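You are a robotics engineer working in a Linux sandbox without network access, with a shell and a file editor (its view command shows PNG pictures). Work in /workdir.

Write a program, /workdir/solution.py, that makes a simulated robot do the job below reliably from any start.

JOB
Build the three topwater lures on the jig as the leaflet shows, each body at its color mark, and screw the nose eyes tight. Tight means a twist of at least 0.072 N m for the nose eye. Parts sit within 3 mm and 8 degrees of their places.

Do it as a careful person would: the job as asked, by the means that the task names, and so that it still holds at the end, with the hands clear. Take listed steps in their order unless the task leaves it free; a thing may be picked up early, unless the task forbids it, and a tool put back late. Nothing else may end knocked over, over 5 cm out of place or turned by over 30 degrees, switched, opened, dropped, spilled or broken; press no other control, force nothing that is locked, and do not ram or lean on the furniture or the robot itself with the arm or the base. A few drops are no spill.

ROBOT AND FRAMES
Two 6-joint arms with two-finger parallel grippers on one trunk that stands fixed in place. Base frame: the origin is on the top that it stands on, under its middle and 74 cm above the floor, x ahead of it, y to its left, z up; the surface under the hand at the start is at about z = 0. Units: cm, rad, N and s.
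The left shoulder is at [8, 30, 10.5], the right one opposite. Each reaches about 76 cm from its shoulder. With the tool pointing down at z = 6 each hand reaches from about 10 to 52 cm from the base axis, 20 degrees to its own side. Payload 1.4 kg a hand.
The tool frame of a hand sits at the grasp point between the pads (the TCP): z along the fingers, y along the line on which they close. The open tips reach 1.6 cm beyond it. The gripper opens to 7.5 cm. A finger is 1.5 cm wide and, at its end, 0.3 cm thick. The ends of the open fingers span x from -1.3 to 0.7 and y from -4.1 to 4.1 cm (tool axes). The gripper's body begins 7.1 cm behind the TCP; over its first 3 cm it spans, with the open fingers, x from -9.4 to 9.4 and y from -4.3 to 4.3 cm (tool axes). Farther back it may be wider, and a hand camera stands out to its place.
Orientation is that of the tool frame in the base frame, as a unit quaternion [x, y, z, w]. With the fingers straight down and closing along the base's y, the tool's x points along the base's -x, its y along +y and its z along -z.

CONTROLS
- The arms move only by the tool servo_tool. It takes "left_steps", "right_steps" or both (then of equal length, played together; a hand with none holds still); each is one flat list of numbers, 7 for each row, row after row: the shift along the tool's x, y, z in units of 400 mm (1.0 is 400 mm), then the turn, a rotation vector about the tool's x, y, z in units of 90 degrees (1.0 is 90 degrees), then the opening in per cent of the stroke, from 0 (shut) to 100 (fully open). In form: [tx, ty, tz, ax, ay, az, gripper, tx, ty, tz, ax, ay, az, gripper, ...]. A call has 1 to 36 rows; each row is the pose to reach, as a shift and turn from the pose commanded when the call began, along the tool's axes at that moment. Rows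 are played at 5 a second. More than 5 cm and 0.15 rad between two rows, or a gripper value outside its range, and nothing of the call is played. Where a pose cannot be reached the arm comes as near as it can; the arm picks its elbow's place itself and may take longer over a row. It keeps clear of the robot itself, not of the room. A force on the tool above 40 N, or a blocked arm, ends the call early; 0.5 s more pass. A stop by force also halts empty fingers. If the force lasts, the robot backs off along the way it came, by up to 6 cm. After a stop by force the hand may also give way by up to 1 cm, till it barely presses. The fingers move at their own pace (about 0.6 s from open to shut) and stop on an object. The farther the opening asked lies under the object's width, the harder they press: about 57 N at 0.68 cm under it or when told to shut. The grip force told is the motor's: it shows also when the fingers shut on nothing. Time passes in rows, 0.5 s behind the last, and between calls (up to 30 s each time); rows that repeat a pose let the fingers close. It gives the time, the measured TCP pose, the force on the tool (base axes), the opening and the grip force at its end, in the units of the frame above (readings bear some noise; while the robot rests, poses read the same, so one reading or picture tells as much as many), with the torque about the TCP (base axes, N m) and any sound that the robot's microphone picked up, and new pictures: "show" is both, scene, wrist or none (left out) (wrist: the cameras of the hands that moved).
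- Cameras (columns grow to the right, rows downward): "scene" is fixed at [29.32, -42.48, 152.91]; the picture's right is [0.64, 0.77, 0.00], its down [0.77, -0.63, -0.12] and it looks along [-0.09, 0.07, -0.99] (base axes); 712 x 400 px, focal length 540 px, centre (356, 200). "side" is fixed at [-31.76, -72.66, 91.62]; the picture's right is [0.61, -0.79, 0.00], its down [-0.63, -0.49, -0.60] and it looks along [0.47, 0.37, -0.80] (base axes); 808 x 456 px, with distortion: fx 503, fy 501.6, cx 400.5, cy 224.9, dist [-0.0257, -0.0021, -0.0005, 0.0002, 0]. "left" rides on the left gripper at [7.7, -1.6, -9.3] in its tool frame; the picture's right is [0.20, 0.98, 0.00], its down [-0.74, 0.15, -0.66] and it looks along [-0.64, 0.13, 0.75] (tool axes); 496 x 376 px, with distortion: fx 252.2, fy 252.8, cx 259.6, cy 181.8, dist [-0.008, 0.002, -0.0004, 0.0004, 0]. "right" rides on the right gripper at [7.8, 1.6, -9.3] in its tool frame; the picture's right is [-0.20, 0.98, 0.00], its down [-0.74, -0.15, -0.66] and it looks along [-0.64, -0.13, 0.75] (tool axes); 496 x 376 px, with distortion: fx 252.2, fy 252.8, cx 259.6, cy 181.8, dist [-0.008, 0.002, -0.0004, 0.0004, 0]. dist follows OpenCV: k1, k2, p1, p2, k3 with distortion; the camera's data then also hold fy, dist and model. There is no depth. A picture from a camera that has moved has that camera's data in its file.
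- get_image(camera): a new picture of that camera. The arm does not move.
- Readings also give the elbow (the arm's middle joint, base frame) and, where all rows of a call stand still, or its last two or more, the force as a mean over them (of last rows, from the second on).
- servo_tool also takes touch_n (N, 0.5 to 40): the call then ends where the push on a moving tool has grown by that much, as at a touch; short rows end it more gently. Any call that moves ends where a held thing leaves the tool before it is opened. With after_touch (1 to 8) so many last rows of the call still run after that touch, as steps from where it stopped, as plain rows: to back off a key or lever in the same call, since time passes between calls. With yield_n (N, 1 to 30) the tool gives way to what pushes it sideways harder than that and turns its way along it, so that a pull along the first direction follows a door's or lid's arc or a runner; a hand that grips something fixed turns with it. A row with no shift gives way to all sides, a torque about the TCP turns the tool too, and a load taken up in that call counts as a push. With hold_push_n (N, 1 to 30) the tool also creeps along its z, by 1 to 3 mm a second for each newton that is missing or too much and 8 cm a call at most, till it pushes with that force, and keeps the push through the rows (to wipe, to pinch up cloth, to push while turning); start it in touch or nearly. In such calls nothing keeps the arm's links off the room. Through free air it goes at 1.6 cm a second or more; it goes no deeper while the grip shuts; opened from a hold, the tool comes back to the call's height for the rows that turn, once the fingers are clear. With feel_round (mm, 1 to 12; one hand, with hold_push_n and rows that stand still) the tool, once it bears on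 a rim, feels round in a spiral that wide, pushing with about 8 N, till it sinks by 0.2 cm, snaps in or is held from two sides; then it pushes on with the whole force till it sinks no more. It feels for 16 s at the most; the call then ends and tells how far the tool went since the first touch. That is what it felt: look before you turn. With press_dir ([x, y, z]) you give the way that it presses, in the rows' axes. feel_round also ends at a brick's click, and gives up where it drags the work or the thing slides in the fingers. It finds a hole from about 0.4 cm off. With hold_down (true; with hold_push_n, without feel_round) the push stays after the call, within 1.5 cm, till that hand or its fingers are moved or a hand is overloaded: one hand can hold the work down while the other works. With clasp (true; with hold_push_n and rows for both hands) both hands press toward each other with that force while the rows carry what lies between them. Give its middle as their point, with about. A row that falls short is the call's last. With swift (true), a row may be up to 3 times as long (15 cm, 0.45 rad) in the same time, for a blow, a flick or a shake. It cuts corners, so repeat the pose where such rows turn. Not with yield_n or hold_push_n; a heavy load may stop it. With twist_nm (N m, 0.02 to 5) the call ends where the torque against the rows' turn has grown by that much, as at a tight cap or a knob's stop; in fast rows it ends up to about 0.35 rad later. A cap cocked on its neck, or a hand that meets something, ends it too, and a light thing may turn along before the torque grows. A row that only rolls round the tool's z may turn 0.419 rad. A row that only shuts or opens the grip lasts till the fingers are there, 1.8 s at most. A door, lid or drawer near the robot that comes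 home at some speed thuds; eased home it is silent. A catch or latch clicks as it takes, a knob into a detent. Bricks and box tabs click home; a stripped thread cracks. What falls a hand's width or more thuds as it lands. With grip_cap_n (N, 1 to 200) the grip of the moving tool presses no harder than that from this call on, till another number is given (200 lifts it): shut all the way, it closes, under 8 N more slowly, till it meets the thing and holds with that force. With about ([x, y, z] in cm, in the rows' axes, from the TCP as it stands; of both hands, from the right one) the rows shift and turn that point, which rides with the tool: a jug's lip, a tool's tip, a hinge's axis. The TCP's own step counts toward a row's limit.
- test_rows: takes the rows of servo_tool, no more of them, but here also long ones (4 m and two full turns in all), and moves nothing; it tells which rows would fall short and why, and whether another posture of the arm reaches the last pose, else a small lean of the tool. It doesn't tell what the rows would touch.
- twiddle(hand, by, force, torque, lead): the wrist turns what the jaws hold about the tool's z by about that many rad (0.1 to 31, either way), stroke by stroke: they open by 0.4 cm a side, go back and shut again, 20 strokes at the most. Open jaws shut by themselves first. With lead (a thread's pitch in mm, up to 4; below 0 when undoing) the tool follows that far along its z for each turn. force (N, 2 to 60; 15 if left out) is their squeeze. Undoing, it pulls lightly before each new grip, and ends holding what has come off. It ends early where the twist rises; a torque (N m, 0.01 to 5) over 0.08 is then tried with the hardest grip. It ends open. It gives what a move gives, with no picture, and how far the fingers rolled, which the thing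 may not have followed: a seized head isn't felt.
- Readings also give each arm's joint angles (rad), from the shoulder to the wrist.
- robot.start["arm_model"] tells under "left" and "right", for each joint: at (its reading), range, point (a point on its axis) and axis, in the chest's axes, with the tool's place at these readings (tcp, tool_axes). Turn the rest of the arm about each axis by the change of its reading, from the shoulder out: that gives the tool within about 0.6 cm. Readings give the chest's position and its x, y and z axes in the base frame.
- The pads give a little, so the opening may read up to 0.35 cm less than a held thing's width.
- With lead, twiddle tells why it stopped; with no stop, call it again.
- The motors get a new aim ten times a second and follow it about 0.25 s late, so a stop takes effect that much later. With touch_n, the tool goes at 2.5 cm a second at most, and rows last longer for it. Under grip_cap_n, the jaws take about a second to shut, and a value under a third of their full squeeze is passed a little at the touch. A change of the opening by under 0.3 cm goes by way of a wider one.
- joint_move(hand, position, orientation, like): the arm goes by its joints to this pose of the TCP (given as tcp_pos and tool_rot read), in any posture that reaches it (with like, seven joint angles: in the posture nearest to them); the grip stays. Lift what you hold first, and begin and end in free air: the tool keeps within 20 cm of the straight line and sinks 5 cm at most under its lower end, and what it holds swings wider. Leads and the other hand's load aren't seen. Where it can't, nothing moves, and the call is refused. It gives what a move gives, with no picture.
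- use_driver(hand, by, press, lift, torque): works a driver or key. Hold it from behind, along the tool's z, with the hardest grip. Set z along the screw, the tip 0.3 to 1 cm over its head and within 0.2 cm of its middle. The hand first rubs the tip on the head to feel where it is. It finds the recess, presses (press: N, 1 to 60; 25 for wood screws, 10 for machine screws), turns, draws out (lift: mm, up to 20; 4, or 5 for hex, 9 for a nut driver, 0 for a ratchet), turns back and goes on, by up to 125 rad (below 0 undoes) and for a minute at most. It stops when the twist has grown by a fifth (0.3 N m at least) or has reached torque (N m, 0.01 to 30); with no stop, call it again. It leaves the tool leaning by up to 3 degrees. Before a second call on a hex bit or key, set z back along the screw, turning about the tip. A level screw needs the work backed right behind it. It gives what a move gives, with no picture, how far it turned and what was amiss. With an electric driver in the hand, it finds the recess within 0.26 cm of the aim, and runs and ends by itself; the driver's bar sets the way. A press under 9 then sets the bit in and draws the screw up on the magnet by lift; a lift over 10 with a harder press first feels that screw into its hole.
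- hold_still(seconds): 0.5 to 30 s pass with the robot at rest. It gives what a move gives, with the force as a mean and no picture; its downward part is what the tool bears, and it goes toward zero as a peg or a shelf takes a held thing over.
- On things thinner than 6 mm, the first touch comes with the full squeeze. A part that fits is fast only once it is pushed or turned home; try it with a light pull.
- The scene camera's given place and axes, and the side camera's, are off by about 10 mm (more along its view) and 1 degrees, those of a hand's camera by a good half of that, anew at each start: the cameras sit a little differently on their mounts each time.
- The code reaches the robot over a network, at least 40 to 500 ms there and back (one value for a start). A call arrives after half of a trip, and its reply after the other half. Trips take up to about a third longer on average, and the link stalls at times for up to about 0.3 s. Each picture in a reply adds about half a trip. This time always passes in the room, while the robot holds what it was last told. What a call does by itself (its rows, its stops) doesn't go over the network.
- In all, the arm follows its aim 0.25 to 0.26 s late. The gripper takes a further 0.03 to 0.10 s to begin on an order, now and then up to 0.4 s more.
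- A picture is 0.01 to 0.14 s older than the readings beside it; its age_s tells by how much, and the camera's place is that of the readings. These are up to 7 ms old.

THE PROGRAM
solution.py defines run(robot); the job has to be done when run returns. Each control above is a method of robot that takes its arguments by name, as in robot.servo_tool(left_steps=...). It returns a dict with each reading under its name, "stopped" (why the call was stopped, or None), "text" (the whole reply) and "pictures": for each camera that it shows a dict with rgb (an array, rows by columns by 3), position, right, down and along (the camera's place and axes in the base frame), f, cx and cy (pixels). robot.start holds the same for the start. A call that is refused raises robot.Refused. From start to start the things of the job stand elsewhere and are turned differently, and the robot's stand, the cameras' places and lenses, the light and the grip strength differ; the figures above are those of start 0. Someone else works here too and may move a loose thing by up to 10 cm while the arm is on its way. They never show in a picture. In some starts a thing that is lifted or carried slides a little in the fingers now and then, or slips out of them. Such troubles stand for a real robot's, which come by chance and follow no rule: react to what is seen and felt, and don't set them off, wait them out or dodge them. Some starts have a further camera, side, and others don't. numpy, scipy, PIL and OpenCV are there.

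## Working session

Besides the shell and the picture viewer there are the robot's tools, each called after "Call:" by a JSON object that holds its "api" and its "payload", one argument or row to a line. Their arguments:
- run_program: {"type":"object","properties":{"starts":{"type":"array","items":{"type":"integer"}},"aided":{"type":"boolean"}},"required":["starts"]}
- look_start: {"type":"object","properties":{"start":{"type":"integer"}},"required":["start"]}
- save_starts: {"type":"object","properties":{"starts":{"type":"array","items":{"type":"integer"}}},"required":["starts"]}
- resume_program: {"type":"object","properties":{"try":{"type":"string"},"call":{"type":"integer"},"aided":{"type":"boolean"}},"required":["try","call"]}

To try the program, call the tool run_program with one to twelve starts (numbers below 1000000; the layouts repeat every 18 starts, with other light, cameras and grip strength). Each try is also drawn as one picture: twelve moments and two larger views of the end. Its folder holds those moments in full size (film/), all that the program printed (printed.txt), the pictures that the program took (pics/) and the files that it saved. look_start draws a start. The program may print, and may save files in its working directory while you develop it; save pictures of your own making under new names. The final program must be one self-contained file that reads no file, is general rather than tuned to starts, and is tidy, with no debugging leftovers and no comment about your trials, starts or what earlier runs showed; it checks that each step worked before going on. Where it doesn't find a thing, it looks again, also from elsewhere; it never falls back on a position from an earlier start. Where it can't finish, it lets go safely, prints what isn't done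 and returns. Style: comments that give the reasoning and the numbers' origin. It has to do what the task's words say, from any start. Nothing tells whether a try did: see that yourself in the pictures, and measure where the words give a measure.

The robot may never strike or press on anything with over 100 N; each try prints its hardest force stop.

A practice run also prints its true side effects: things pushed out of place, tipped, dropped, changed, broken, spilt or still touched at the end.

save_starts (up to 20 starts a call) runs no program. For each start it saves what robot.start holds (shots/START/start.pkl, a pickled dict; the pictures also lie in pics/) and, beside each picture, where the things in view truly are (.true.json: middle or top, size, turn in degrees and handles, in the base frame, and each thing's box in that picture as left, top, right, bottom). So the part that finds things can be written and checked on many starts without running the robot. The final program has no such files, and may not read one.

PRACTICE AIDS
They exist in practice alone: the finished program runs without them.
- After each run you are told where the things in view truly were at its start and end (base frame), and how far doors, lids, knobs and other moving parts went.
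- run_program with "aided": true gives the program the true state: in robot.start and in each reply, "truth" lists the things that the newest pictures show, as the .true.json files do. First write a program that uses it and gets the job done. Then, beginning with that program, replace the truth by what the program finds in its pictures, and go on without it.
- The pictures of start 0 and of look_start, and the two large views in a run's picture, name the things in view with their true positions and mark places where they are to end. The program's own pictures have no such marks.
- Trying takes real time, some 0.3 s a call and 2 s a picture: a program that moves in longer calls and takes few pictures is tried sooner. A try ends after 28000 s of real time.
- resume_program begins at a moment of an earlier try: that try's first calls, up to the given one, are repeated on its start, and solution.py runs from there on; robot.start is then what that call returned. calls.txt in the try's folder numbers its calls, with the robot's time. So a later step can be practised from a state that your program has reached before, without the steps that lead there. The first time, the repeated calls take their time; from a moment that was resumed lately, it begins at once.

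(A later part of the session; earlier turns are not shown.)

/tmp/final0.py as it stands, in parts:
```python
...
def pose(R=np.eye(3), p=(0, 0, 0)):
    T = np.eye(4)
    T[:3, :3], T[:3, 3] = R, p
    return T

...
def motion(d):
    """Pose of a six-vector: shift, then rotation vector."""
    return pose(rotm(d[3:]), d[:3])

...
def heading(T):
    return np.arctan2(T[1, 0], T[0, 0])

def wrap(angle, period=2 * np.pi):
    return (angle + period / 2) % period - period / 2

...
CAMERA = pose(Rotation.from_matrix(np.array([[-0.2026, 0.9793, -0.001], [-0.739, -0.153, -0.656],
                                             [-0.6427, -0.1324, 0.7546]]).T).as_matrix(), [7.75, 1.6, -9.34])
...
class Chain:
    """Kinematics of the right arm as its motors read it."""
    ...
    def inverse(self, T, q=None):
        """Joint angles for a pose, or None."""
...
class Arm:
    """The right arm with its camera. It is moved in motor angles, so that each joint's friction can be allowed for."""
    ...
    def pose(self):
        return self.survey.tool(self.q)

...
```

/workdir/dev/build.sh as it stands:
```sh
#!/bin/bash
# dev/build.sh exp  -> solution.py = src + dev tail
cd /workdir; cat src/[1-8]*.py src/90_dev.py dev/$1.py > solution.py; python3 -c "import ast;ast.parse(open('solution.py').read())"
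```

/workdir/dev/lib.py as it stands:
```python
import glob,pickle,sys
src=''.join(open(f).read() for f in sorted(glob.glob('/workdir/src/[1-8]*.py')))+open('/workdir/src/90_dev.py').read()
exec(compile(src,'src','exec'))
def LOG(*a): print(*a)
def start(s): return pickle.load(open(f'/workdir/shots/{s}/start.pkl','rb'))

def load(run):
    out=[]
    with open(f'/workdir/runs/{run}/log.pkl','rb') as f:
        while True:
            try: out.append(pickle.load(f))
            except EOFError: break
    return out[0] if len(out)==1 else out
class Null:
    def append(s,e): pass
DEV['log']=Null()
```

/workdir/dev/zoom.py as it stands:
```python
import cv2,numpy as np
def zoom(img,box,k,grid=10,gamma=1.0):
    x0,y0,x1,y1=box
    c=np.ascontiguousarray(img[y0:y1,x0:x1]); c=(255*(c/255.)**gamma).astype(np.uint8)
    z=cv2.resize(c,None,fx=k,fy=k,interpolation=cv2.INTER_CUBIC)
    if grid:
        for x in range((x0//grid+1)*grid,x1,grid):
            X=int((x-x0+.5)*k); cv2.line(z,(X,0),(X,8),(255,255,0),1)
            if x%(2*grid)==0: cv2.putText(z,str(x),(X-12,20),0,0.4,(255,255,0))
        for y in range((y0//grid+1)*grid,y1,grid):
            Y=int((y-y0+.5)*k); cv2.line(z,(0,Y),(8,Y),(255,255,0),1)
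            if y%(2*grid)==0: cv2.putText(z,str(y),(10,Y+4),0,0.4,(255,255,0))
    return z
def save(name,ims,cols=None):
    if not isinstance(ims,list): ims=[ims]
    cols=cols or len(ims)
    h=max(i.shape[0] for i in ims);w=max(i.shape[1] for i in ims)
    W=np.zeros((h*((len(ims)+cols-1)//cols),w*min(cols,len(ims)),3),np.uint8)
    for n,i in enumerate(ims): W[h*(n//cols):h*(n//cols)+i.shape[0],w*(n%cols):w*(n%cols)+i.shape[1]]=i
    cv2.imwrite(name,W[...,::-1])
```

View /workdir/runs/031_start142/film.png

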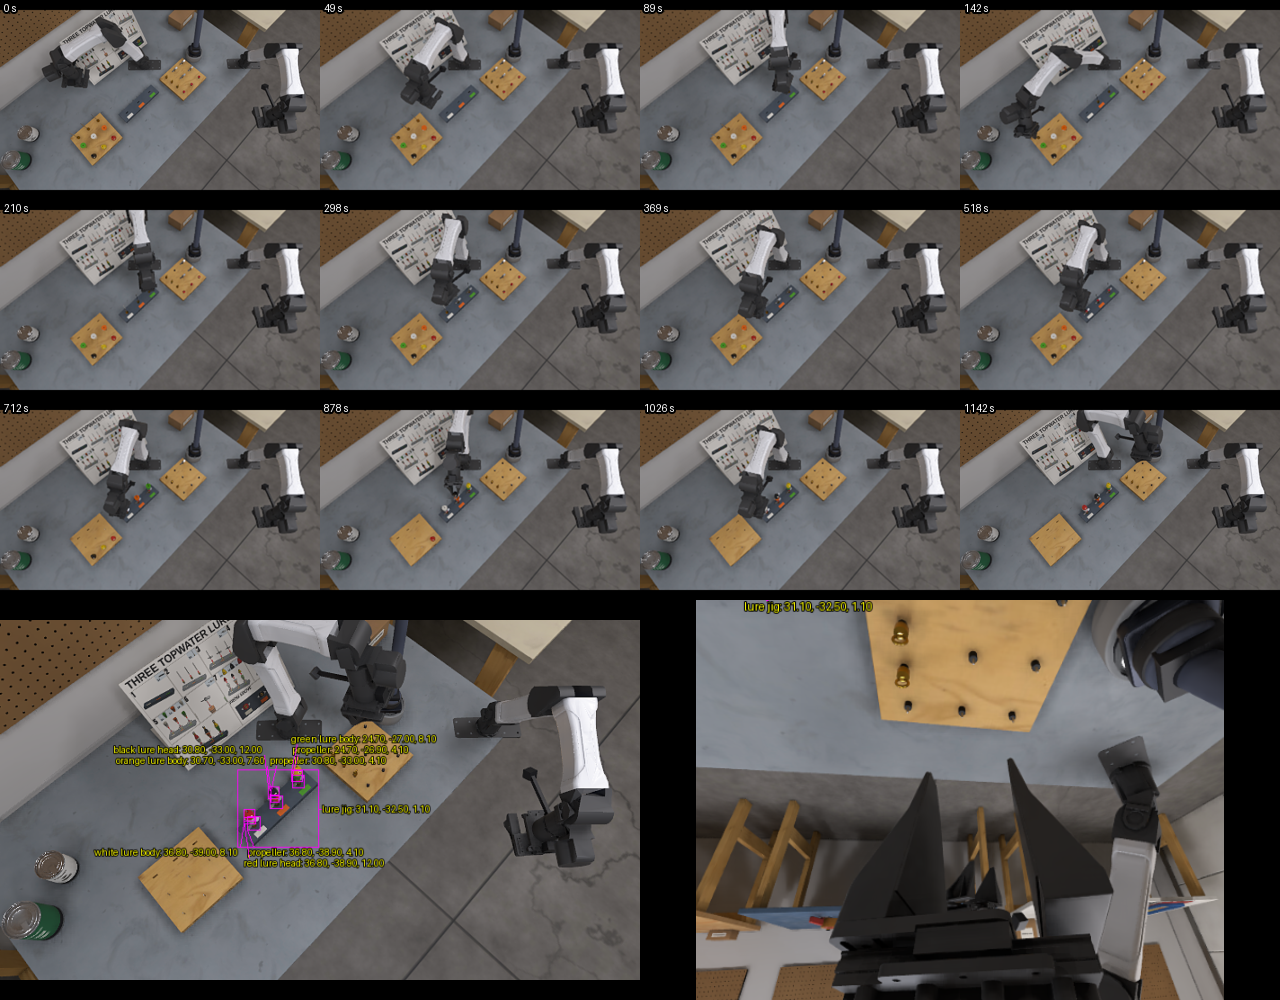

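```bash
cd /workdir; head -c 900 runs/031_start142/pics/827_right.json; echo; cat dev/pp.py; cat > dev/track.py <<'P'
"""dev/py dev/track.py RUN [from]: tool poses (as read) of the saved hand pictures"""
from lib import *
import json,os
d=f'/workdir/runs/{sys.argv[1]}';lo=int(sys.argv[2]) if len(sys.argv)>2 else 0
for f in sorted(glob.glob(d+'/pics/*_right.json')):
    n=int(os.path.basename(f).split('_')[0])
    if n<lo: continue
    j=json.load(open(f))
    T=pose(np.array([j['right'],j['down'],j['along']]).T,j['position'])@inv(CAMERA)
    print(n,T[:3,3].round(2),'yaw %.0f pitch %.0f'%(np.degrees(wrap(heading(T)+np.pi)),np.degrees(np.arccos(min(1,-T[2,2])))))
P
dev/py dev/track.py 031_start142 | awk '{printf "%s | ", $0; if(NR%3==0) print ""}' | cut -c1-220
```

```text
{"position": [18.12, -24.05, 13.09], "right": [-0.9724, -0.2315, 0.0301], "down": [-0.1525, 0.7274, 0.6691], "along": [-0.1768, 0.646, -0.7425], "f": 252.2, "cx": 259.6, "cy": 181.8, "fy": 252.8, "dist": [-0.008, 0.002, -0.0004, 0.0004, 0], "model": "radial", "age_s": 0.042}
"""dev/py dev/pp.py RUN cols scale nums... : saved hand pictures, upright -> pics/a.png"""
import sys,cv2,numpy as np
from zoom import save
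run,cols,k=sys.argv[1],int(sys.argv[2]),float(sys.argv[3]);ims=[]
for n in sys.argv[4:]:
    im=cv2.imread(f'runs/{run}/pics/{int(n):03d}_right.png')[::-1,::-1,::-1];im=cv2.resize(im,None,fx=k,fy=k,interpolation=cv2.INTER_CUBIC if k>1 else cv2.INTER_AREA);cv2.putText(im,n,(3,16),0,.6,(255,255,0),2);ims.append(im)
save('pics/a.png',ims,cols)
0 [ 19.26 -63.06  11.46] yaw -0 pitch 1 | 6 [ 24.26 -30.53  16.72] yaw -2 pitch 4 | 8 [ 13.99 -13.53  16.76] yaw 66 pitch 5 | 
9 [ 45.22 -51.78  16.51] yaw -28 pitch 18 | 14 [ 41.65 -54.79  17.06] yaw -16 pitch 16 | 15 [ 41.63 -54.77   8.36] yaw -16 pitch 15 | 
20 [ 41.82 -54.76   7.71] yaw -16 pitch 15 | 23 [ 25.64 -27.27  12.74] yaw -14 pitch 13 | 25 [ 25.53 -27.34   9.82] yaw -14 pitch 14 | 
37 [ 25.48 -27.3    7.94] yaw -15 pitch 14 | 38 [ 25.47 -27.42   7.84] yaw -15 pitch 13 | 42 [ 46.02 -59.14  17.49] yaw -5 pitch 30 | 
44 [ 46.36 -59.46   8.73] yaw -6 pitch 30 | 47 [ 46.39 -59.43   8.01] yaw -5 pitch 30 | 50 [ 31.73 -33.26  13.05] yaw -4 pitch 29 | 
52 [ 31.87 -33.27  10.08] yaw -4 pitch 29 | 59 [ 32.13 -33.28   8.13] yaw -4 pitch 30 | 60 [ 32.14 -33.28   7.94] yaw -4 pitch 30 | 
64 [ 50.78 -63.92  17.6 ] yaw -4 pitch 45 | 65 [ 51.   -64.16   9.34] yaw -4 pitch 45 | 72 [ 50.85 -64.13   8.18] yaw -5 pitch 45 | 
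75 [ 37.93 -39.26  13.28] yaw -4 pitch 44 | 76 [ 37.91 -39.24  10.05] yaw -4 pitch 44 | 94 [ 38.29 -39.37   9.57] yaw -4 pitch 45 | 
101 [ 38.16 -39.32   8.22] yaw -4 pitch 45 | 102 [ 38.14 -39.34   7.99] yaw -5 pitch 45 | 105 [ 10.86 -11.56   9.82] yaw 135 pitch 11 | 
107 [ 10.57 -11.36   5.79] yaw 136 pitch 12 | 110 [ 10.56 -11.39   3.61] yaw 136 pitch 12 | 112 [ 25.58 -26.92  16.14] yaw 5 pitch 9 | 
127 [ 25.08 -27.46   7.59] yaw -43 pitch 8 | 130 [10.27 -2.03 10.33] yaw 136 pitch 31 | 132 [10.26 -1.99  6.08] yaw 135 pitch 32 | 
135 [10.32 -1.99  3.95] yaw 136 pitch 32 | 139 [ 31.75 -33.2   16.25] yaw -4 pitch 29 | 184 [ 31.42 -33.65  11.41] yaw -42 pitch 29 | 
188 [15.29 -6.99  9.92] yaw 135 pitch 11 | 189 [15.11 -6.9   5.83] yaw 136 pitch 12 | 192 [15.1  -6.88  3.59] yaw 136 pitch 12 | 
196 [ 37.75 -39.35  16.3 ] yaw -14 pitch 10 | 263 [ 37.36 -39.65   8.43] yaw -42 pitch 9 | 266 [25.76 -7.14  9.65] yaw 45 pitch 9 | 
268 [25.83 -7.    5.79] yaw 45 pitch 10 | 271 [25.85 -6.94  3.49] yaw 45 pitch 10 | 273 [ 25.69 -27.06  16.21] yaw 6 pitch 9 | 
288 [ 25.69 -26.98   7.68] yaw 6 pitch 10 | 291 [21.21 -2.42  9.64] yaw 65 pitch 9 | 292 [21.07 -2.12  5.8 ] yaw 66 pitch 10 | 
295 [21.09 -2.11  3.58] yaw 65 pitch 10 | 298 [ 31.75 -33.08  16.1 ] yaw -4 pitch 9 | 312 [ 31.81 -33.15   7.66] yaw -5 pitch 10 | 
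316 [16.44  2.42 10.13] yaw 75 pitch 10 | 317 [16.39  2.53  5.87] yaw 76 pitch 10 | 323 [16.28  2.51  3.72] yaw 75 pitch 10 | 
325 [ 37.79 -39.27  16.15] yaw -14 pitch 9 | 348 [ 37.65 -39.34   8.45] yaw -14 pitch 10 | 352 [ 55.06 -59.55   9.19] yaw -5 pitch 35 | 
353 [ 55.52 -59.77   9.09] yaw -5 pitch 36 | 359 [ 55.44 -59.73   5.26] yaw -5 pitch 35 | 361 [ 25.69 -26.95  18.76] yaw 6 pitch 34 | 
423 [ 25.83 -26.92  12.45] yaw 5 pitch 34 | 426 [ 46.26 -50.36  11.66] yaw -26 pitch 10 | 428 [ 46.38 -50.42   7.29] yaw -25 pitch 10 | 
437 [ 46.3  -50.34   3.98] yaw -25 pitch 9 | 439 [ 31.62 -33.12  17.5 ] yaw -4 pitch 9 | 456 [ 31.59 -33.06   7.71] yaw -4 pitch 9 | 
459 [ 51.22 -55.23   8.99] yaw -25 pitch 21 | 460 [ 50.91 -55.29   8.1 ] yaw -25 pitch 20 | 466 [ 51.03 -55.37   5.22] yaw -25 pitch 20 | 
468 [ 37.95 -39.41  18.72] yaw -14 pitch 20 | 513 [ 37.98 -39.34  10.19] yaw -14 pitch 20 | 516 [ 5.83 -6.66 10.05] yaw 135 pitch 26 | 
517 [ 5.75 -6.47  6.13] yaw 135 pitch 26 | 520 [ 5.72 -6.39  3.94] yaw 136 pitch 27 | 523 [ 31.92 -33.11  16.35] yaw -4 pitch 24 | 
565 [ 31.64 -33.77  11.04] yaw -42 pitch 24 | 568 [ 55.77 -50.68   9.48] yaw -23 pitch 25 | 570 [ 55.63 -50.85   6.35] yaw -23 pitch 24 | 
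575 [ 55.7  -50.93   3.54] yaw -23 pitch 25 | 577 [ 25.9  -26.96  17.11] yaw 6 pitch 24 | 605 [ 25.96 -27.35  12.13] yaw -20 pitch 24 | 
608 [ 59.47 -54.99  10.67] yaw 22 pitch 50 | 609 [ 59.8  -55.42   7.35] yaw 23 pitch 50 | 616 [ 59.84 -55.43   3.95] yaw 23 pitch 51 | 
618 [ 31.55 -33.13  17.42] yaw -3 pitch 49 | 696 [ 31.46 -33.05  17.54] yaw -3 pitch 50 | 741 [ 31.52 -32.85  12.58] yaw 26 pitch 50 | 
744 [ 51.13 -46.29   8.14] yaw -23 pitch 11 | 745 [ 51.39 -46.27   6.31] yaw -24 pitch 9 | 754 [ 51.49 -46.39   3.39] yaw -24 pitch 10 | 
756 [ 37.96 -39.5   16.94] yaw -15 pitch 10 | 788 [ 37.84 -39.33  11.96] yaw -20 pitch 9 | 791 [ 15.7  -16.25   9.96] yaw 115 pitch 2 | 
792 [ 15.82 -16.31   5.88] yaw 115 pitch 2 | 795 [ 15.88 -16.32   3.85] yaw 115 pitch 2 | 796 [ 15.86 -16.17   3.73] yaw 116 pitch 2 | 
797 [ 15.87 -16.34   9.97] yaw 115 pitch 3 | 798 [ 15.93 -16.33   5.95] yaw 115 pitch 2 | 801 [ 15.91 -16.34   3.89] yaw 115 pitch 2 | 
802 [ 15.91 -16.23   3.77] yaw 115 pitch 2 | 803 [ 15.88 -16.32   9.95] yaw 115 pitch 3 | 805 [ 15.95 -16.28   5.83] yaw 116 pitch 2 | 
808 [ 15.92 -16.35   3.91] yaw 116 pitch 2 | 809 [ 15.95 -16.21   3.84] yaw 116 pitch 2 | 810 [ 15.9  -16.31  10.  ] yaw 115 pitch 3 | 
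811 [ 15.94 -16.32   5.86] yaw 116 pitch 2 | 814 [ 15.86 -16.3    3.87] yaw 115 pitch 2 | 815 [ 15.83 -16.22   3.78] yaw 116 pitch 2 | 
816 [ 15.85 -16.24  10.07] yaw 115 pitch 3 | 817 [ 16.   -16.16   5.96] yaw 116 pitch 2 | 820 [ 15.88 -16.33   3.83] yaw 115 pitch 2 | 
821 [ 15.87 -16.2    3.72] yaw 115 pitch 2 | 822 [ 15.84 -16.35   9.92] yaw 115 pitch 3 | 823 [ 15.95 -16.33   5.89] yaw 115 pitch 2 | 
827 [ 15.98 -16.26   3.9 ] yaw 115 pitch 2 | 
```

```bash
cd /workdir; cat dev/full.py; dev/py dev/pp.py 031_start142 3 0.9 791 792 795 796 801 808; dev/build.sh full
```

```text
real_run = run
def main(robot):
    try: real_run(robot); LOG('END')
    finally: robot.get_image(camera='right'); robot.get_image(camera='scene')
def run(robot): dev_run(robot, main)
```

View /workdir/pics/a.png

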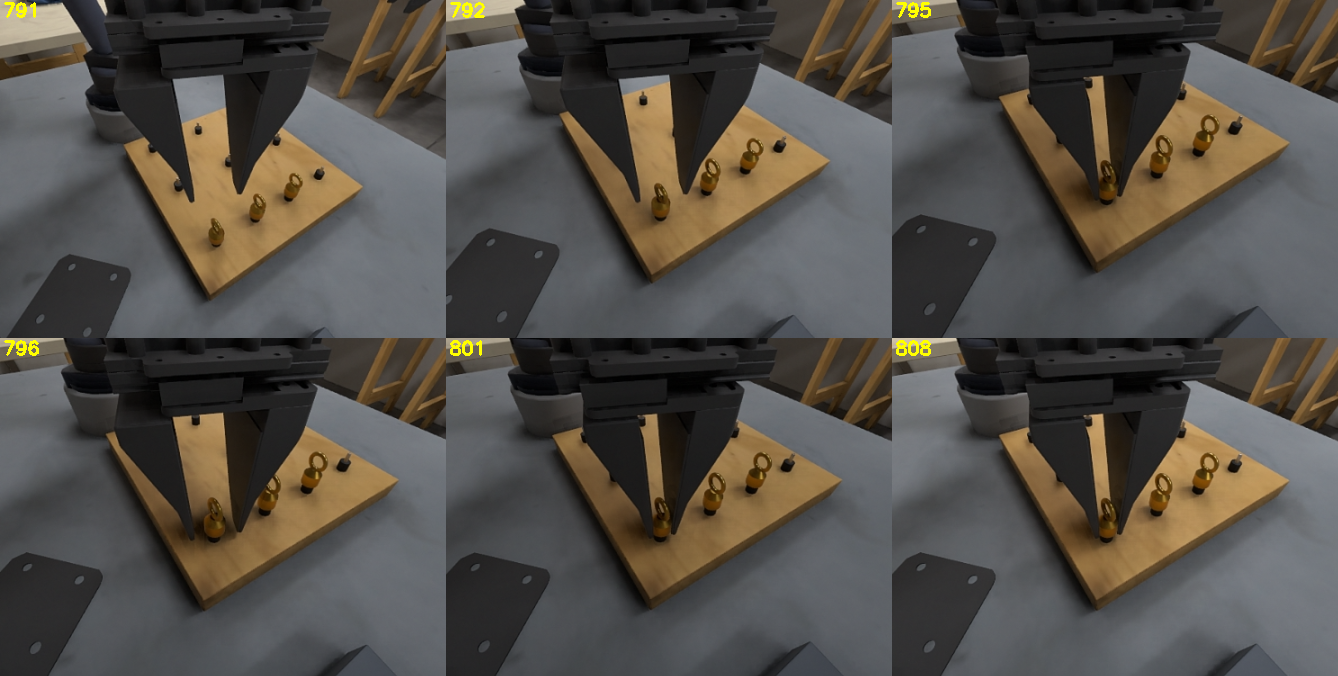

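Call:
{"api": "run_program", "payload": {
  "starts": [142],
  "aided": true
}}

```text
start 142: the program ran to its end; ended at 1031 s after 660 calls; force stops 0; side effects: none; picture: runs/032_start142/film.png
truly, at the start (base frame, cm): lure jig middle [31.1, -32.5, 1.1], turned 135.0 degrees; lure shaft middle [50.1, -63.7, 7.2], turned 134.0 degrees; propeller middle [15.6, -7.6, 3.2], turned 135.0 degrees; red bead middle [25.3, -7.4, 3.3], turned 135.0 degrees; white lure body middle [50.3, -54.5, 4.3], turned 134.0 degrees; red lure head middle [50.5, -45.3, 3.4], turned 134.0 degrees; lure shaft middle [45.6, -59.0, 7.2], turned 134.0 degrees; propeller middle [10.8, -2.8, 3.2], turned 135.0 degrees; red bead middle [20.7, -2.8, 3.3], turned 135.0 degrees; orange lure body middle [45.8, -49.8, 3.8], turned 134.0 degrees; propeller middle [11.1, -12.1, 3.2], turned 135.0 degrees; black lure head middle [59.5, -54.7, 3.4], turned 134.0 degrees; lure shaft middle [41.1, -54.3, 7.2], turned 134.0 degrees; propeller middle [6.3, -7.3, 3.2], turned 135.0 degrees; red bead middle [16.1, 1.8, 3.3], turned 135.0 degrees; green lure body middle [54.8, -59.2, 4.3], turned 134.0 degrees
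truly, at the end (base frame, cm): lure jig middle [31.1, -32.5, 1.1], turned 135.0 degrees; lure shaft middle [36.7, -39.0, 7.5], turned 135.0 degrees; propeller middle [36.8, -39.0, 4.1], turned -48.0 degrees; red bead middle [24.7, -27.0, 5.1], turned 92.0 degrees; white lure body middle [36.7, -39.0, 8.1], turned 141.0 degrees; red lure head middle [36.7, -38.9, 12.0], turned 136.0 degrees; lure shaft middle [30.7, -32.9, 7.5], turned 135.0 degrees; propeller middle [30.8, -32.9, 4.1], turned -41.0 degrees; red bead middle [30.7, -32.9, 5.1], turned 68.0 degrees; orange lure body middle [30.8, -33.0, 7.6], turned 154.0 degrees; propeller middle [24.7, -27.0, 4.1], turned -43.0 degrees; black lure head middle [30.8, -32.9, 12.0], turned 129.0 degrees; lure shaft middle [24.7, -26.9, 7.5], turned 133.0 degrees; propeller middle [30.8, -32.9, 10.0], turned -44.0 degrees; red bead middle [36.8, -39.0, 5.1], turned 44.0 degrees; green lure body middle [24.8, -27.0, 8.1], turned 145.0 degrees
Stopped: the eye is gripped too high or too low. Not done: eye at the green mark, eye at the orange mark, eye at the white mark.
```

```bash
cd /workdir; cp dev/final_031.py solution.py; grep -v "  down" runs/032_start142/log.txt | cut -c1-200 | head -60; echo ...; tail -50 runs/032_start142/log.txt | cut -c1-200
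```

```text
[0] wall 05:17:52
[0] above tall (np.float64(11.516632345226784), array([ 49.7 , -53.3 ,   2.33]))
[0] above small (np.float64(11.377260831844044), array([15.5  , -5.3  ,  2.347]))
[0] above jig (np.float64(11.653235580472721), array([ 30.5  , -30.8  ,   2.347]))
[0] calibrate 105 108 [ 0.252 -0.167 -1.371 -0.007 -0.008 -0.004]
[3] above jig (np.float64(11.195678780973429), array([ 30.2 , -30.7 ,   2.33]))
[4] block jig 162/162 slack 0.0 surprise 2.3 d [-1.024 -2.002  0.257 -0.022 -0.006 -0.036]
[5] block small 210/235 slack 0.0 surprise 1.2 d [ 0.298  0.313  0.196 -0.004  0.006 -0.003]
[6] block tall 279/321 slack 0.0 surprise 0.4 d [ 0.321 -0.044 -0.543  0.002 -0.004  0.01 ]
[6] STEP ('shaft', None, 'green') 41.5
[6] grasp shaft brass 1.02 [ 15. -17. -16.]
[9] block tall 267/320 slack 0.02 surprise 4.7 d [ 0.007  0.15   0.063  0.    -0.002 -0.003]
[10] block tall 197/254 slack 0.02 surprise 10.1 d [-0.223  0.117  0.008 -0.    -0.002 -0.006]
[10] standing shaft brass tall 43 48 [ 0.048  0.034  0.008 -0.   ]
[15] block tall 234/281 slack 0.12 surprise 0.6 d [ 0.042 -0.044 -0.008 -0.     0.001  0.002]
[15] grip error [-0.33  -0.005  0.205]
[15] held gripped shaft w 0.17 (array([-0.  ,  0.29, -0.  ]), 'yaw', 1, 'tilt', 0)
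[17] block jig 138/142 slack 0.02 surprise 0.7 d [ 0.04   0.02  -0.08  -0.002 -0.001 -0.   ]
[17] heldfit shaft 45 48 [ 0.004 -0.007  0.062  0.016]
[17] held carried shaft w 0.18 (array([-0.02, -0.08, -0.06]), 'yaw', 0, 'tilt', 1)
[18] block jig 92/94 slack 0.02 surprise 1.8 d [ 0.014  0.033  0.025 -0.001 -0.    -0.003]
[18] heldfit shaft 45 48 [ 0.006 -0.011  0.097  0.021]
[21] poke [0. 0. 0.] [0.176 0.152 3.131]
[22] heldfit shaft 42 48 [ 0.021 -0.029  0.158  0.035]
[22] home [-0.141  0.056  2.191]
[22] held low shaft w 0.18 (array([-0.03,  0.06,  0.01]), 'yaw', -1, 'tilt', 0)
[23] block jig 85/95 slack 0.0 surprise 9.4 d [ 0.    -0.098 -0.041  0.001  0.     0.002]
[23] standing shaft brass jig 43 48 [ 0.007  0.021  0.026 -0.   ]
[23] STEP ('shaft', None, 'orange') 75.3
[23] grasp shaft brass 0.89 [30. -7. -6.]
[26] block tall 167/211 slack 0.02 surprise 1.0 d [-0.097  0.034  0.07  -0.002  0.001  0.001]
[27] block tall 171/240 slack 0.02 surprise 0.5 d [ 0.005 -0.    -0.032 -0.001 -0.001 -0.001]
[27] standing shaft brass tall 45 48 [ 0.039  0.032  0.023 -0.   ]
[31] block tall 162/230 slack 0.12 surprise 0.3 d [-0.012  0.042 -0.001 -0.     0.001 -0.001]
[31] grip error [-0.211 -0.085  0.315]
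[31] held gripped shaft w 0.19 (array([0.2 , 0.25, 0.  ]), 'yaw', 0, 'tilt', 1)
[33] block jig 107/107 slack 0.02 surprise 0.8 d [-0.047  0.033  0.028 -0.004  0.001 -0.001]
[33] heldfit shaft 44 48 [ 0.03  -0.03   0.088  0.02 ]
[33] held carried shaft w 0.19 (array([-0.02, -0.09,  0.07]), 'yaw', 0, 'tilt', 1)
[34] block jig 119/120 slack 0.02 surprise 3.5 d [-0.003  0.069  0.01  -0.002  0.001 -0.002]
[34] heldfit shaft 45 48 [ 0.025 -0.025  0.102  0.024]
[37] poke [0. 0. 0.] [-0.271 -0.276  3.634]
[42] poke [0. 0. 0.] [-0.032  0.027  3.285]
[43] heldfit shaft 46 48 [ 0.035 -0.021  0.064  0.118]
[43] SLID
[43] home [0.014 0.034 2.306]
[43] held low shaft w 0.19 (array([-0.02, -0.1 , -0.07]), 'yaw', 0, 'tilt', 6)
[44] block jig 108/122 slack 0.0 surprise 2.1 d [ 0.01  -0.052 -0.001  0.     0.     0.   ]
[44] standing shaft brass jig 43 48 [0.039 0.009 0.038 0.   ]
[44] STEP ('shaft', None, 'white') 117.2
[44] grasp shaft brass 0.75 [45. -7. -5.]
[47] block tall 42/45 slack 0.02 surprise 0.4 d [ 0.012 -0.038  0.019  0.001  0.002  0.001]
[48] block tall 107/148 slack 0.02 surprise 1.0 d [ 0.04   0.01  -0.07  -0.    -0.001  0.   ]
[48] standing shaft brass tall 48 48 [ 0.028  0.027  0.027 -0.   ]
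[54] block tall 108/152 slack 0.12 surprise 0.4 d [-0.002  0.056 -0.005 -0.002  0.    -0.002]
[54] grip error [-0.258 -0.067  0.341]
[54] held gripped shaft w 0.19 (array([0.31, 0.28, 0.  ]), 'yaw', 0, 'tilt', 1)
[56] block jig 39/39 slack 0.02 surprise 1.1 d [-0.025  0.012  0.059 -0.001  0.001  0.003]
[56] heldfit shaft 45 48 [ 0.005 -0.006  0.014  0.001]
[56] held carried shaft w 0.19 (array([ 0.01, -0.08, -0.04]), 'yaw', 0, 'tilt', 1)
...
[623] RECOVER Stuck('the eye is gripped too high or too low')
[624] grasp eye brass 0.6 [  0. 114.   4.]
[625] block small 159/198 slack 0.02 surprise 2.1 d [ 0.006 -0.067  0.008  0.001  0.001 -0.003]
[626] block small 136/172 slack 0.02 surprise 1.2 d [ 0.     0.024 -0.015 -0.001 -0.     0.003]
[626] standing eye brass small 37 48 [-0.026 -0.002  0.021  0.   ]
[629] block small 100/140 slack 0.12 surprise 0.3 d [-0.003 -0.013  0.014  0.001  0.     0.   ]
[629] grip error [-0.122 -0.019  0.256]
[629] RECOVER Stuck('the eye is gripped too high or too low')
[630] grasp eye brass 0.6 [  0. 114.   4.]
[631] block small 161/199 slack 0.02 surprise 2.1 d [ 0.006 -0.054 -0.004  0.001  0.001 -0.004]
[632] block small 132/166 slack 0.02 surprise 1.8 d [ 0.018 -0.006  0.005 -0.002  0.     0.003]
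[632] standing eye brass small 39 48 [-0.032 -0.006  0.014  0.   ]
[635] block small 111/143 slack 0.12 surprise 1.1 d [-0.06  -0.001  0.009  0.002 -0.    -0.003]
[635] grip error [-0.225 -0.028  0.245]
[635] RECOVER Stuck('the eye is gripped too high or too low')
[636] grasp eye brass 0.6 [  0. 114.   4.]
[637] block small 164/202 slack 0.02 surprise 1.4 d [ 0.056 -0.023  0.008  0.001  0.001 -0.001]
[638] block small 137/171 slack 0.02 surprise 2.0 d [ 0.047  0.001  0.002 -0.001 -0.     0.003]
[638] standing eye brass small 39 48 [-0.031  0.001  0.019 -0.   ]
[642] block small 110/140 slack 0.12 surprise 0.4 d [-0.004 -0.002  0.003  0.001 -0.     0.002]
[642] grip error [-0.152 -0.001  0.266]
[642] RECOVER Stuck('the eye is gripped too high or too low')
[643] grasp eye brass 0.6 [  0. 114.   4.]
[644] block small 161/197 slack 0.02 surprise 1.1 d [-0.014 -0.014  0.006  0.001  0.001 -0.003]
[645] block small 131/166 slack 0.02 surprise 4.3 d [ 0.055 -0.027 -0.025 -0.001 -0.     0.005]
[645] standing eye brass small 41 48 [-0.025  0.006  0.024 -0.   ]
[649] block small 111/138 slack 0.12 surprise 1.6 d [-0.022 -0.055  0.041  0.001 -0.    -0.002]
[649] grip error [-0.087 -0.029  0.217]
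[649] RECOVER Stuck('the eye is gripped too high or too low')
[650] grasp eye brass 0.6 [  0. 114.   4.]
[651] block small 158/197 slack 0.02 surprise 1.0 d [ 0.012 -0.009 -0.001  0.     0.001 -0.004]
[652] block small 131/167 slack 0.02 surprise 0.7 d [-0.022  0.035  0.001  0.    -0.     0.001]
[652] standing eye brass small 39 48 [-0.022 -0.009  0.02  -0.   ]
[656] block small 119/141 slack 0.12 surprise 0.1 d [-0.007  0.013  0.001  0.001 -0.     0.   ]
[656] grip error [-0.21  -0.035  0.303]
[656] GAVE UP the eye is gripped too high or too low Traceback (most recent call last):
  File "solution.py", line 1505, in run
    job.step(*todo[0])
    ~~~~~~~~^^^^^^^^^^
  File "solution.py", line 1476, in step
    raise trouble
  File "solution.py", line 1461, in step
    self.take(part, mark, style)
    ~~~~~~~~~^^^^^^^^^^^^^^^^^^^
  File "solution.py", line 1207, in take
    raise Stuck(f"the {part.kind} is gripped too high or too low")
<run_path>.Stuck: the eye is gripped too high or too low

[658] END
[660] wall 05:42:47 1030.5
```

```bash
cd /workdir; cat > dev/bias.py <<'P'
"""aim - q after settling moves, per run -> /tmp/bias_RUN.pkl"""
from lib import *
import os
def series(run):
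    fn=f'/tmp/bias_{run}.pkl'
    if os.path.exists(fn): return pickle.load(open(fn,'rb'))
    out=[];T=None
    with open(f'/workdir/runs/{run}/log.pkl','rb') as f:
        while True:
            try: e=pickle.load(f)
            except EOFError: break
            if e[0]=='start': ch=Chain(e[2]);st={k:e[2][k] for k in('arm_model','chest position')};continue
            if e[0] not in('servo_tool','joint_move'): continue
            kw,r=e[2],e[3]
            read=pose(Rotation.from_quat(r["right_tool_rot"]).as_matrix(),r["right_tcp_pos"])
            q=ch.inverse(read,np.array(r['right_joint angles'])[Chain.MOVING])
            if e[0]=='joint_move':
                T=pose(Rotation.from_quat(kw['orientation']).as_matrix(),kw['position']);kind='jump';qs=[ch.inverse(T,q)]
            else:
                rows=np.reshape(kw['right_steps'],(-1,7))
                Ts=[T@motion(w[:6]*np.r_[[40]*3,[np.pi/2]*3]) for w in rows[-7:]];T=Ts[-1]
                qs=[ch.inverse(t,q) for t in Ts];kind='move'
                if any(x is None for x in qs): continue
                if len(qs)==7 and np.allclose(qs[0]-qs[1],2*Arm.PLAY,atol=.004): kind='settle'
                elif len(rows)==3 and np.allclose(rows[0,:6],rows[2,:6]) and rows[0,6]!=rows[2,6]: kind='grip' if rows[2,6]==0 else 'open'
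            out.append((e[1],kind,qs[-1],q,r['right_width'],r['right_force']))
    pickle.dump((st,out),open(fn,'wb'));return st,out
if __name__=='__main__':
  for run in sys.argv[1:]:
    st,o=series(run)
    s=np.array([a-q for n,k,a,q,w,f in o if k=='settle'])*1e3
    g=np.array([a-q for n,k,a,q,w,f in o if k in('grip','open')])*1e3
    print(run,len(o),'settle',len(s),s.mean(0).round(1),'sd',s.std(0).round(1),'| grip',g.mean(0).round(1))
P
dev/py dev/bias.py 032_start142 $(cd runs; ls -d 020_* 023_* 022_*)
```

```text
032_start142 657 settle 36 [ 0.1 -1.1 -1.1 -0.8 -0.1  0.5] sd [2.  2.9 4.  3.3 2.8 1.9] | grip [ 0.3  1.4  0.1 -2.8  0.   0.7]
020_start56 537 settle 34 [ 0.2 -1.8 -0.6 -0.3  0.6  0.9] sd [3.4 3.1 3.1 2.5 2.1 2.4] | grip [ 0.1 -0.3  0.3  0.3  0.1  0.2]
020_start57 550 settle 35 [-0.4 -1.2 -2.   0.9  0.5  0.7] sd [2.1 3.5 4.7 2.9 2.3 2.8] | grip [-0.1 -0.2 -0.1  0.9  0.1  0.3]
020_start58 545 settle 32 [-0.  -0.4 -1.5 -0.3  0.2  0.8] sd [2.5 3.5 4.3 3.3 3.  2.4] | grip [ 0.1 -0.2 -0.3  1.   0.1  0.5]
020_start59 538 settle 34 [ 0.2 -0.8 -1.3 -0.3  0.4  0.8] sd [2.4 3.3 4.  3.  2.  2.4] | grip [ 0.1 -0.2  0.   0.9  0.2  0.1]
020_start60 573 settle 35 [-0.1 -1.3 -0.6 -0.7 -0.6  0.5] sd [2.8 3.6 3.4 2.5 2.2 2.9] | grip [ 0.  -0.3  0.2  0.4 -0.1 -0.1]
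020_start61 542 settle 35 [ 0.5 -1.   0.1 -0.8  0.4  1.4] sd [3.1 3.9 4.5 3.  2.2 3.3] | grip [-0.  -0.2  0.3  0.1  0.   0.1]
020_start62 538 settle 34 [ 1.2 -1.2 -0.9 -0.4  1.   1.7] sd [1.7 3.1 4.3 3.3 1.8 2.2] | grip [-0.2 -0.2  0.3  0.1  0.5 -0.1]
020_start63 532 settle 34 [-0.1 -0.  -1.3 -0.4  0.3  1.2] sd [3.4 3.1 3.8 2.9 2.6 2.8] | grip [-0.  -0.2 -0.1  0.7  0.8 -0.1]
020_start64 540 settle 35 [-0.6 -0.3 -1.3  0.2  0.1  0.3] sd [2.1 3.3 5.2 3.6 3.  2.6] | grip [-0.1 -0.6  0.2  0.9 -0.   0.1]
020_start65 522 settle 35 [-0.  -2.2  0.6 -0.9  0.4  0.6] sd [2.3 3.5 3.4 2.2 1.9 2.1] | grip [ 0.  -0.1 -0.   0.3  0.3 -0.2]
020_start66 574 settle 36 [ 0.3 -1.7 -0.5  0.2  1.   1.2] sd [2.6 4.3 4.6 3.3 1.7 2.8] | grip [ 0.1 -0.3  0.3  0.4  0.5 -0. ]
020_start70 564 settle 32 [-0.7 -0.6 -1.7 -0.5 -0.4  0.7] sd [2.2 4.7 5.8 4.5 2.3 2.3] | grip [ 0.3 -0.3  0.2  0.2  0.2  0.2]
022_start64 542 settle 36 [ 0.2 -1.7 -0.4  0.   0.4  1.6] sd [3.3 3.8 4.1 3.4 2.8 2.9] | grip [ 0.2 -0.3 -0.1  1.1 -0.2  0.2]
022_start66 570 settle 36 [ 0.2 -1.4 -0.7 -0.3  0.8  0.9] sd [3.3 4.  6.4 3.4 2.1 3.4] | grip [ 0.2 -0.1 -0.1  0.7  0.1  0.2]
022_start67 338 settle 29 [-6.2 -4.4  1.7 -4.2  0.7  1.2] sd [32.7  9.4  7.9 13.9  2.2  5.2] | grip [-6.4 -1.9  2.7 -4.   0.1  0.8]
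022_start70 571 settle 33 [-0.4 -1.3 -0.2 -2.3 -0.3  1.1] sd [1.9 3.3 6.5 3.6 2.3 2.3] | grip [ 0.  -0.2 -0.1  0.5 -0.2  0.1]
022_start80 562 settle 35 [ 1.  -0.3 -1.6  0.4  0.4  1.4] sd [1.9 3.8 4.5 3.5 1.8 2. ] | grip [ 0.2 -0.2  0.3  0.1  0.4  0.4]
022_start85 562 settle 35 [-0.2 -1.7 -0.3 -0.6  0.1  0.7] sd [1.9 2.8 4.7 3.1 1.7 2.8] | grip [ 0.  -0.2  0.2  0.7 -0.2  0.2]
023_start106 604 settle 32 [-0.2 -0.8 -0.7 -1.6 -0.6  1.1] sd [2.9 3.7 3.3 3.6 3.  2.3] | grip [-0.2 -0.4 -0.1  0.  -0.  -0. ]
023_start79 545 settle 35 [-0.9 -0.3  0.9 -0.8 -0.  -0.2] sd [3.8 3.7 4.9 3.9 2.2 3.7] | grip [ 0.1 -0.4  0.   0.3  0.5  0.2]
023_start81 538 settle 34 [-0.1 -0.3 -1.1 -0.2  0.3  0.2] sd [3.4 2.5 3.1 3.3 2.9 3.3] | grip [-0.1 -0.2  0.1  0.6  0.6 -0.1]
023_start82 566 settle 35 [ 0.5 -2.  -0.1 -0.8  0.5  2.1] sd [2.5 3.8 3.2 2.4 2.7 2.3] | grip [ 0.1 -0.1 -0.1  0.7  0.1  0.3]
023_start83 586 settle 35 [-0.1 -1.4 -1.   0.3  0.2  0.7] sd [3.3 3.8 4.1 4.  2.2 3.4] | grip [ 0.5 -0.4  0.3  0.5  0.6  0.1]
023_start84 563 settle 36 [ 0.7 -2.1 -0.1 -0.4  1.4  1.4] sd [2.4 4.1 3.5 2.7 1.7 2.8] | grip [-0.3 -0.2  0.1  0.7  0.1 -0.3]
023_start86 547 settle 34 [-0.1 -1.9 -0.9  0.1 -0.5  1.2] sd [2.8 2.7 2.6 2.  2.2 2.7] | grip [ 0.  -0.3  0.   0.6  0.5  0. ]
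023_start87 610 settle 35 [ 0.4 -1.4 -1.2  0.2  0.8  1. ] sd [2.4 3.7 3.7 2.8 2.1 3. ] | grip [ 0.4 -0.2  0.7 -0.1 -0.3  0.8]
023_start89 574 settle 35 [ 0.2 -1.1 -0.5 -0.6  0.2  0.9] sd [3.8 4.2 4.4 3.1 2.5 3.3] | grip [-0.6  0.  -0.2  0.7 -0.2 -0.3]
023_start90 574 settle 33 [ 0.6 -1.8  1.1 -1.2  0.   0.8] sd [3.3 3.5 6.1 4.1 2.5 3.5] | grip [ 0.1 -0.  -0.   0.6  0.5  0.1]
023_start91 6 settle 0 nan sd nan | grip [-1.6  0.7 -0.4 -1.1  0.9 -0.4]
023_start92 577 settle 34 [ 0.6 -0.1 -1.8 -0.5  0.4  1.4] sd [3.9 3.5 5.8 3.7 2.1 3.2] | grip [-0.1 -0.2  0.2  0.5 -0.3  0.1]/workdir/dev/bias.py:33: RuntimeWarning: Mean of empty slice.
  print(run,len(o),'settle',len(s),s.mean(0).round(1),'sd',s.std(0).round(1),'| grip',g.mean(0).round(1))
numpy/_core/_methods.py:144: RuntimeWarning: invalid value encountered in scalar divide
  ret = ret.dtype.type(ret / rcount)
numpy/_core/_methods.py:222: RuntimeWarning: Degrees of freedom <= 0 for slice
  ret = _var(a, axis=axis, dtype=dtype, out=out, ddof=ddof,
numpy/_core/_methods.py:180: RuntimeWarning: invalid value encountered in divide
  arrmean = um.true_divide(arrmean, div, out=arrmean,
numpy/_core/_methods.py:214: RuntimeWarning: invalid value encountered in scalar divide
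  ret = ret.dtype.type(ret / rcount)
```

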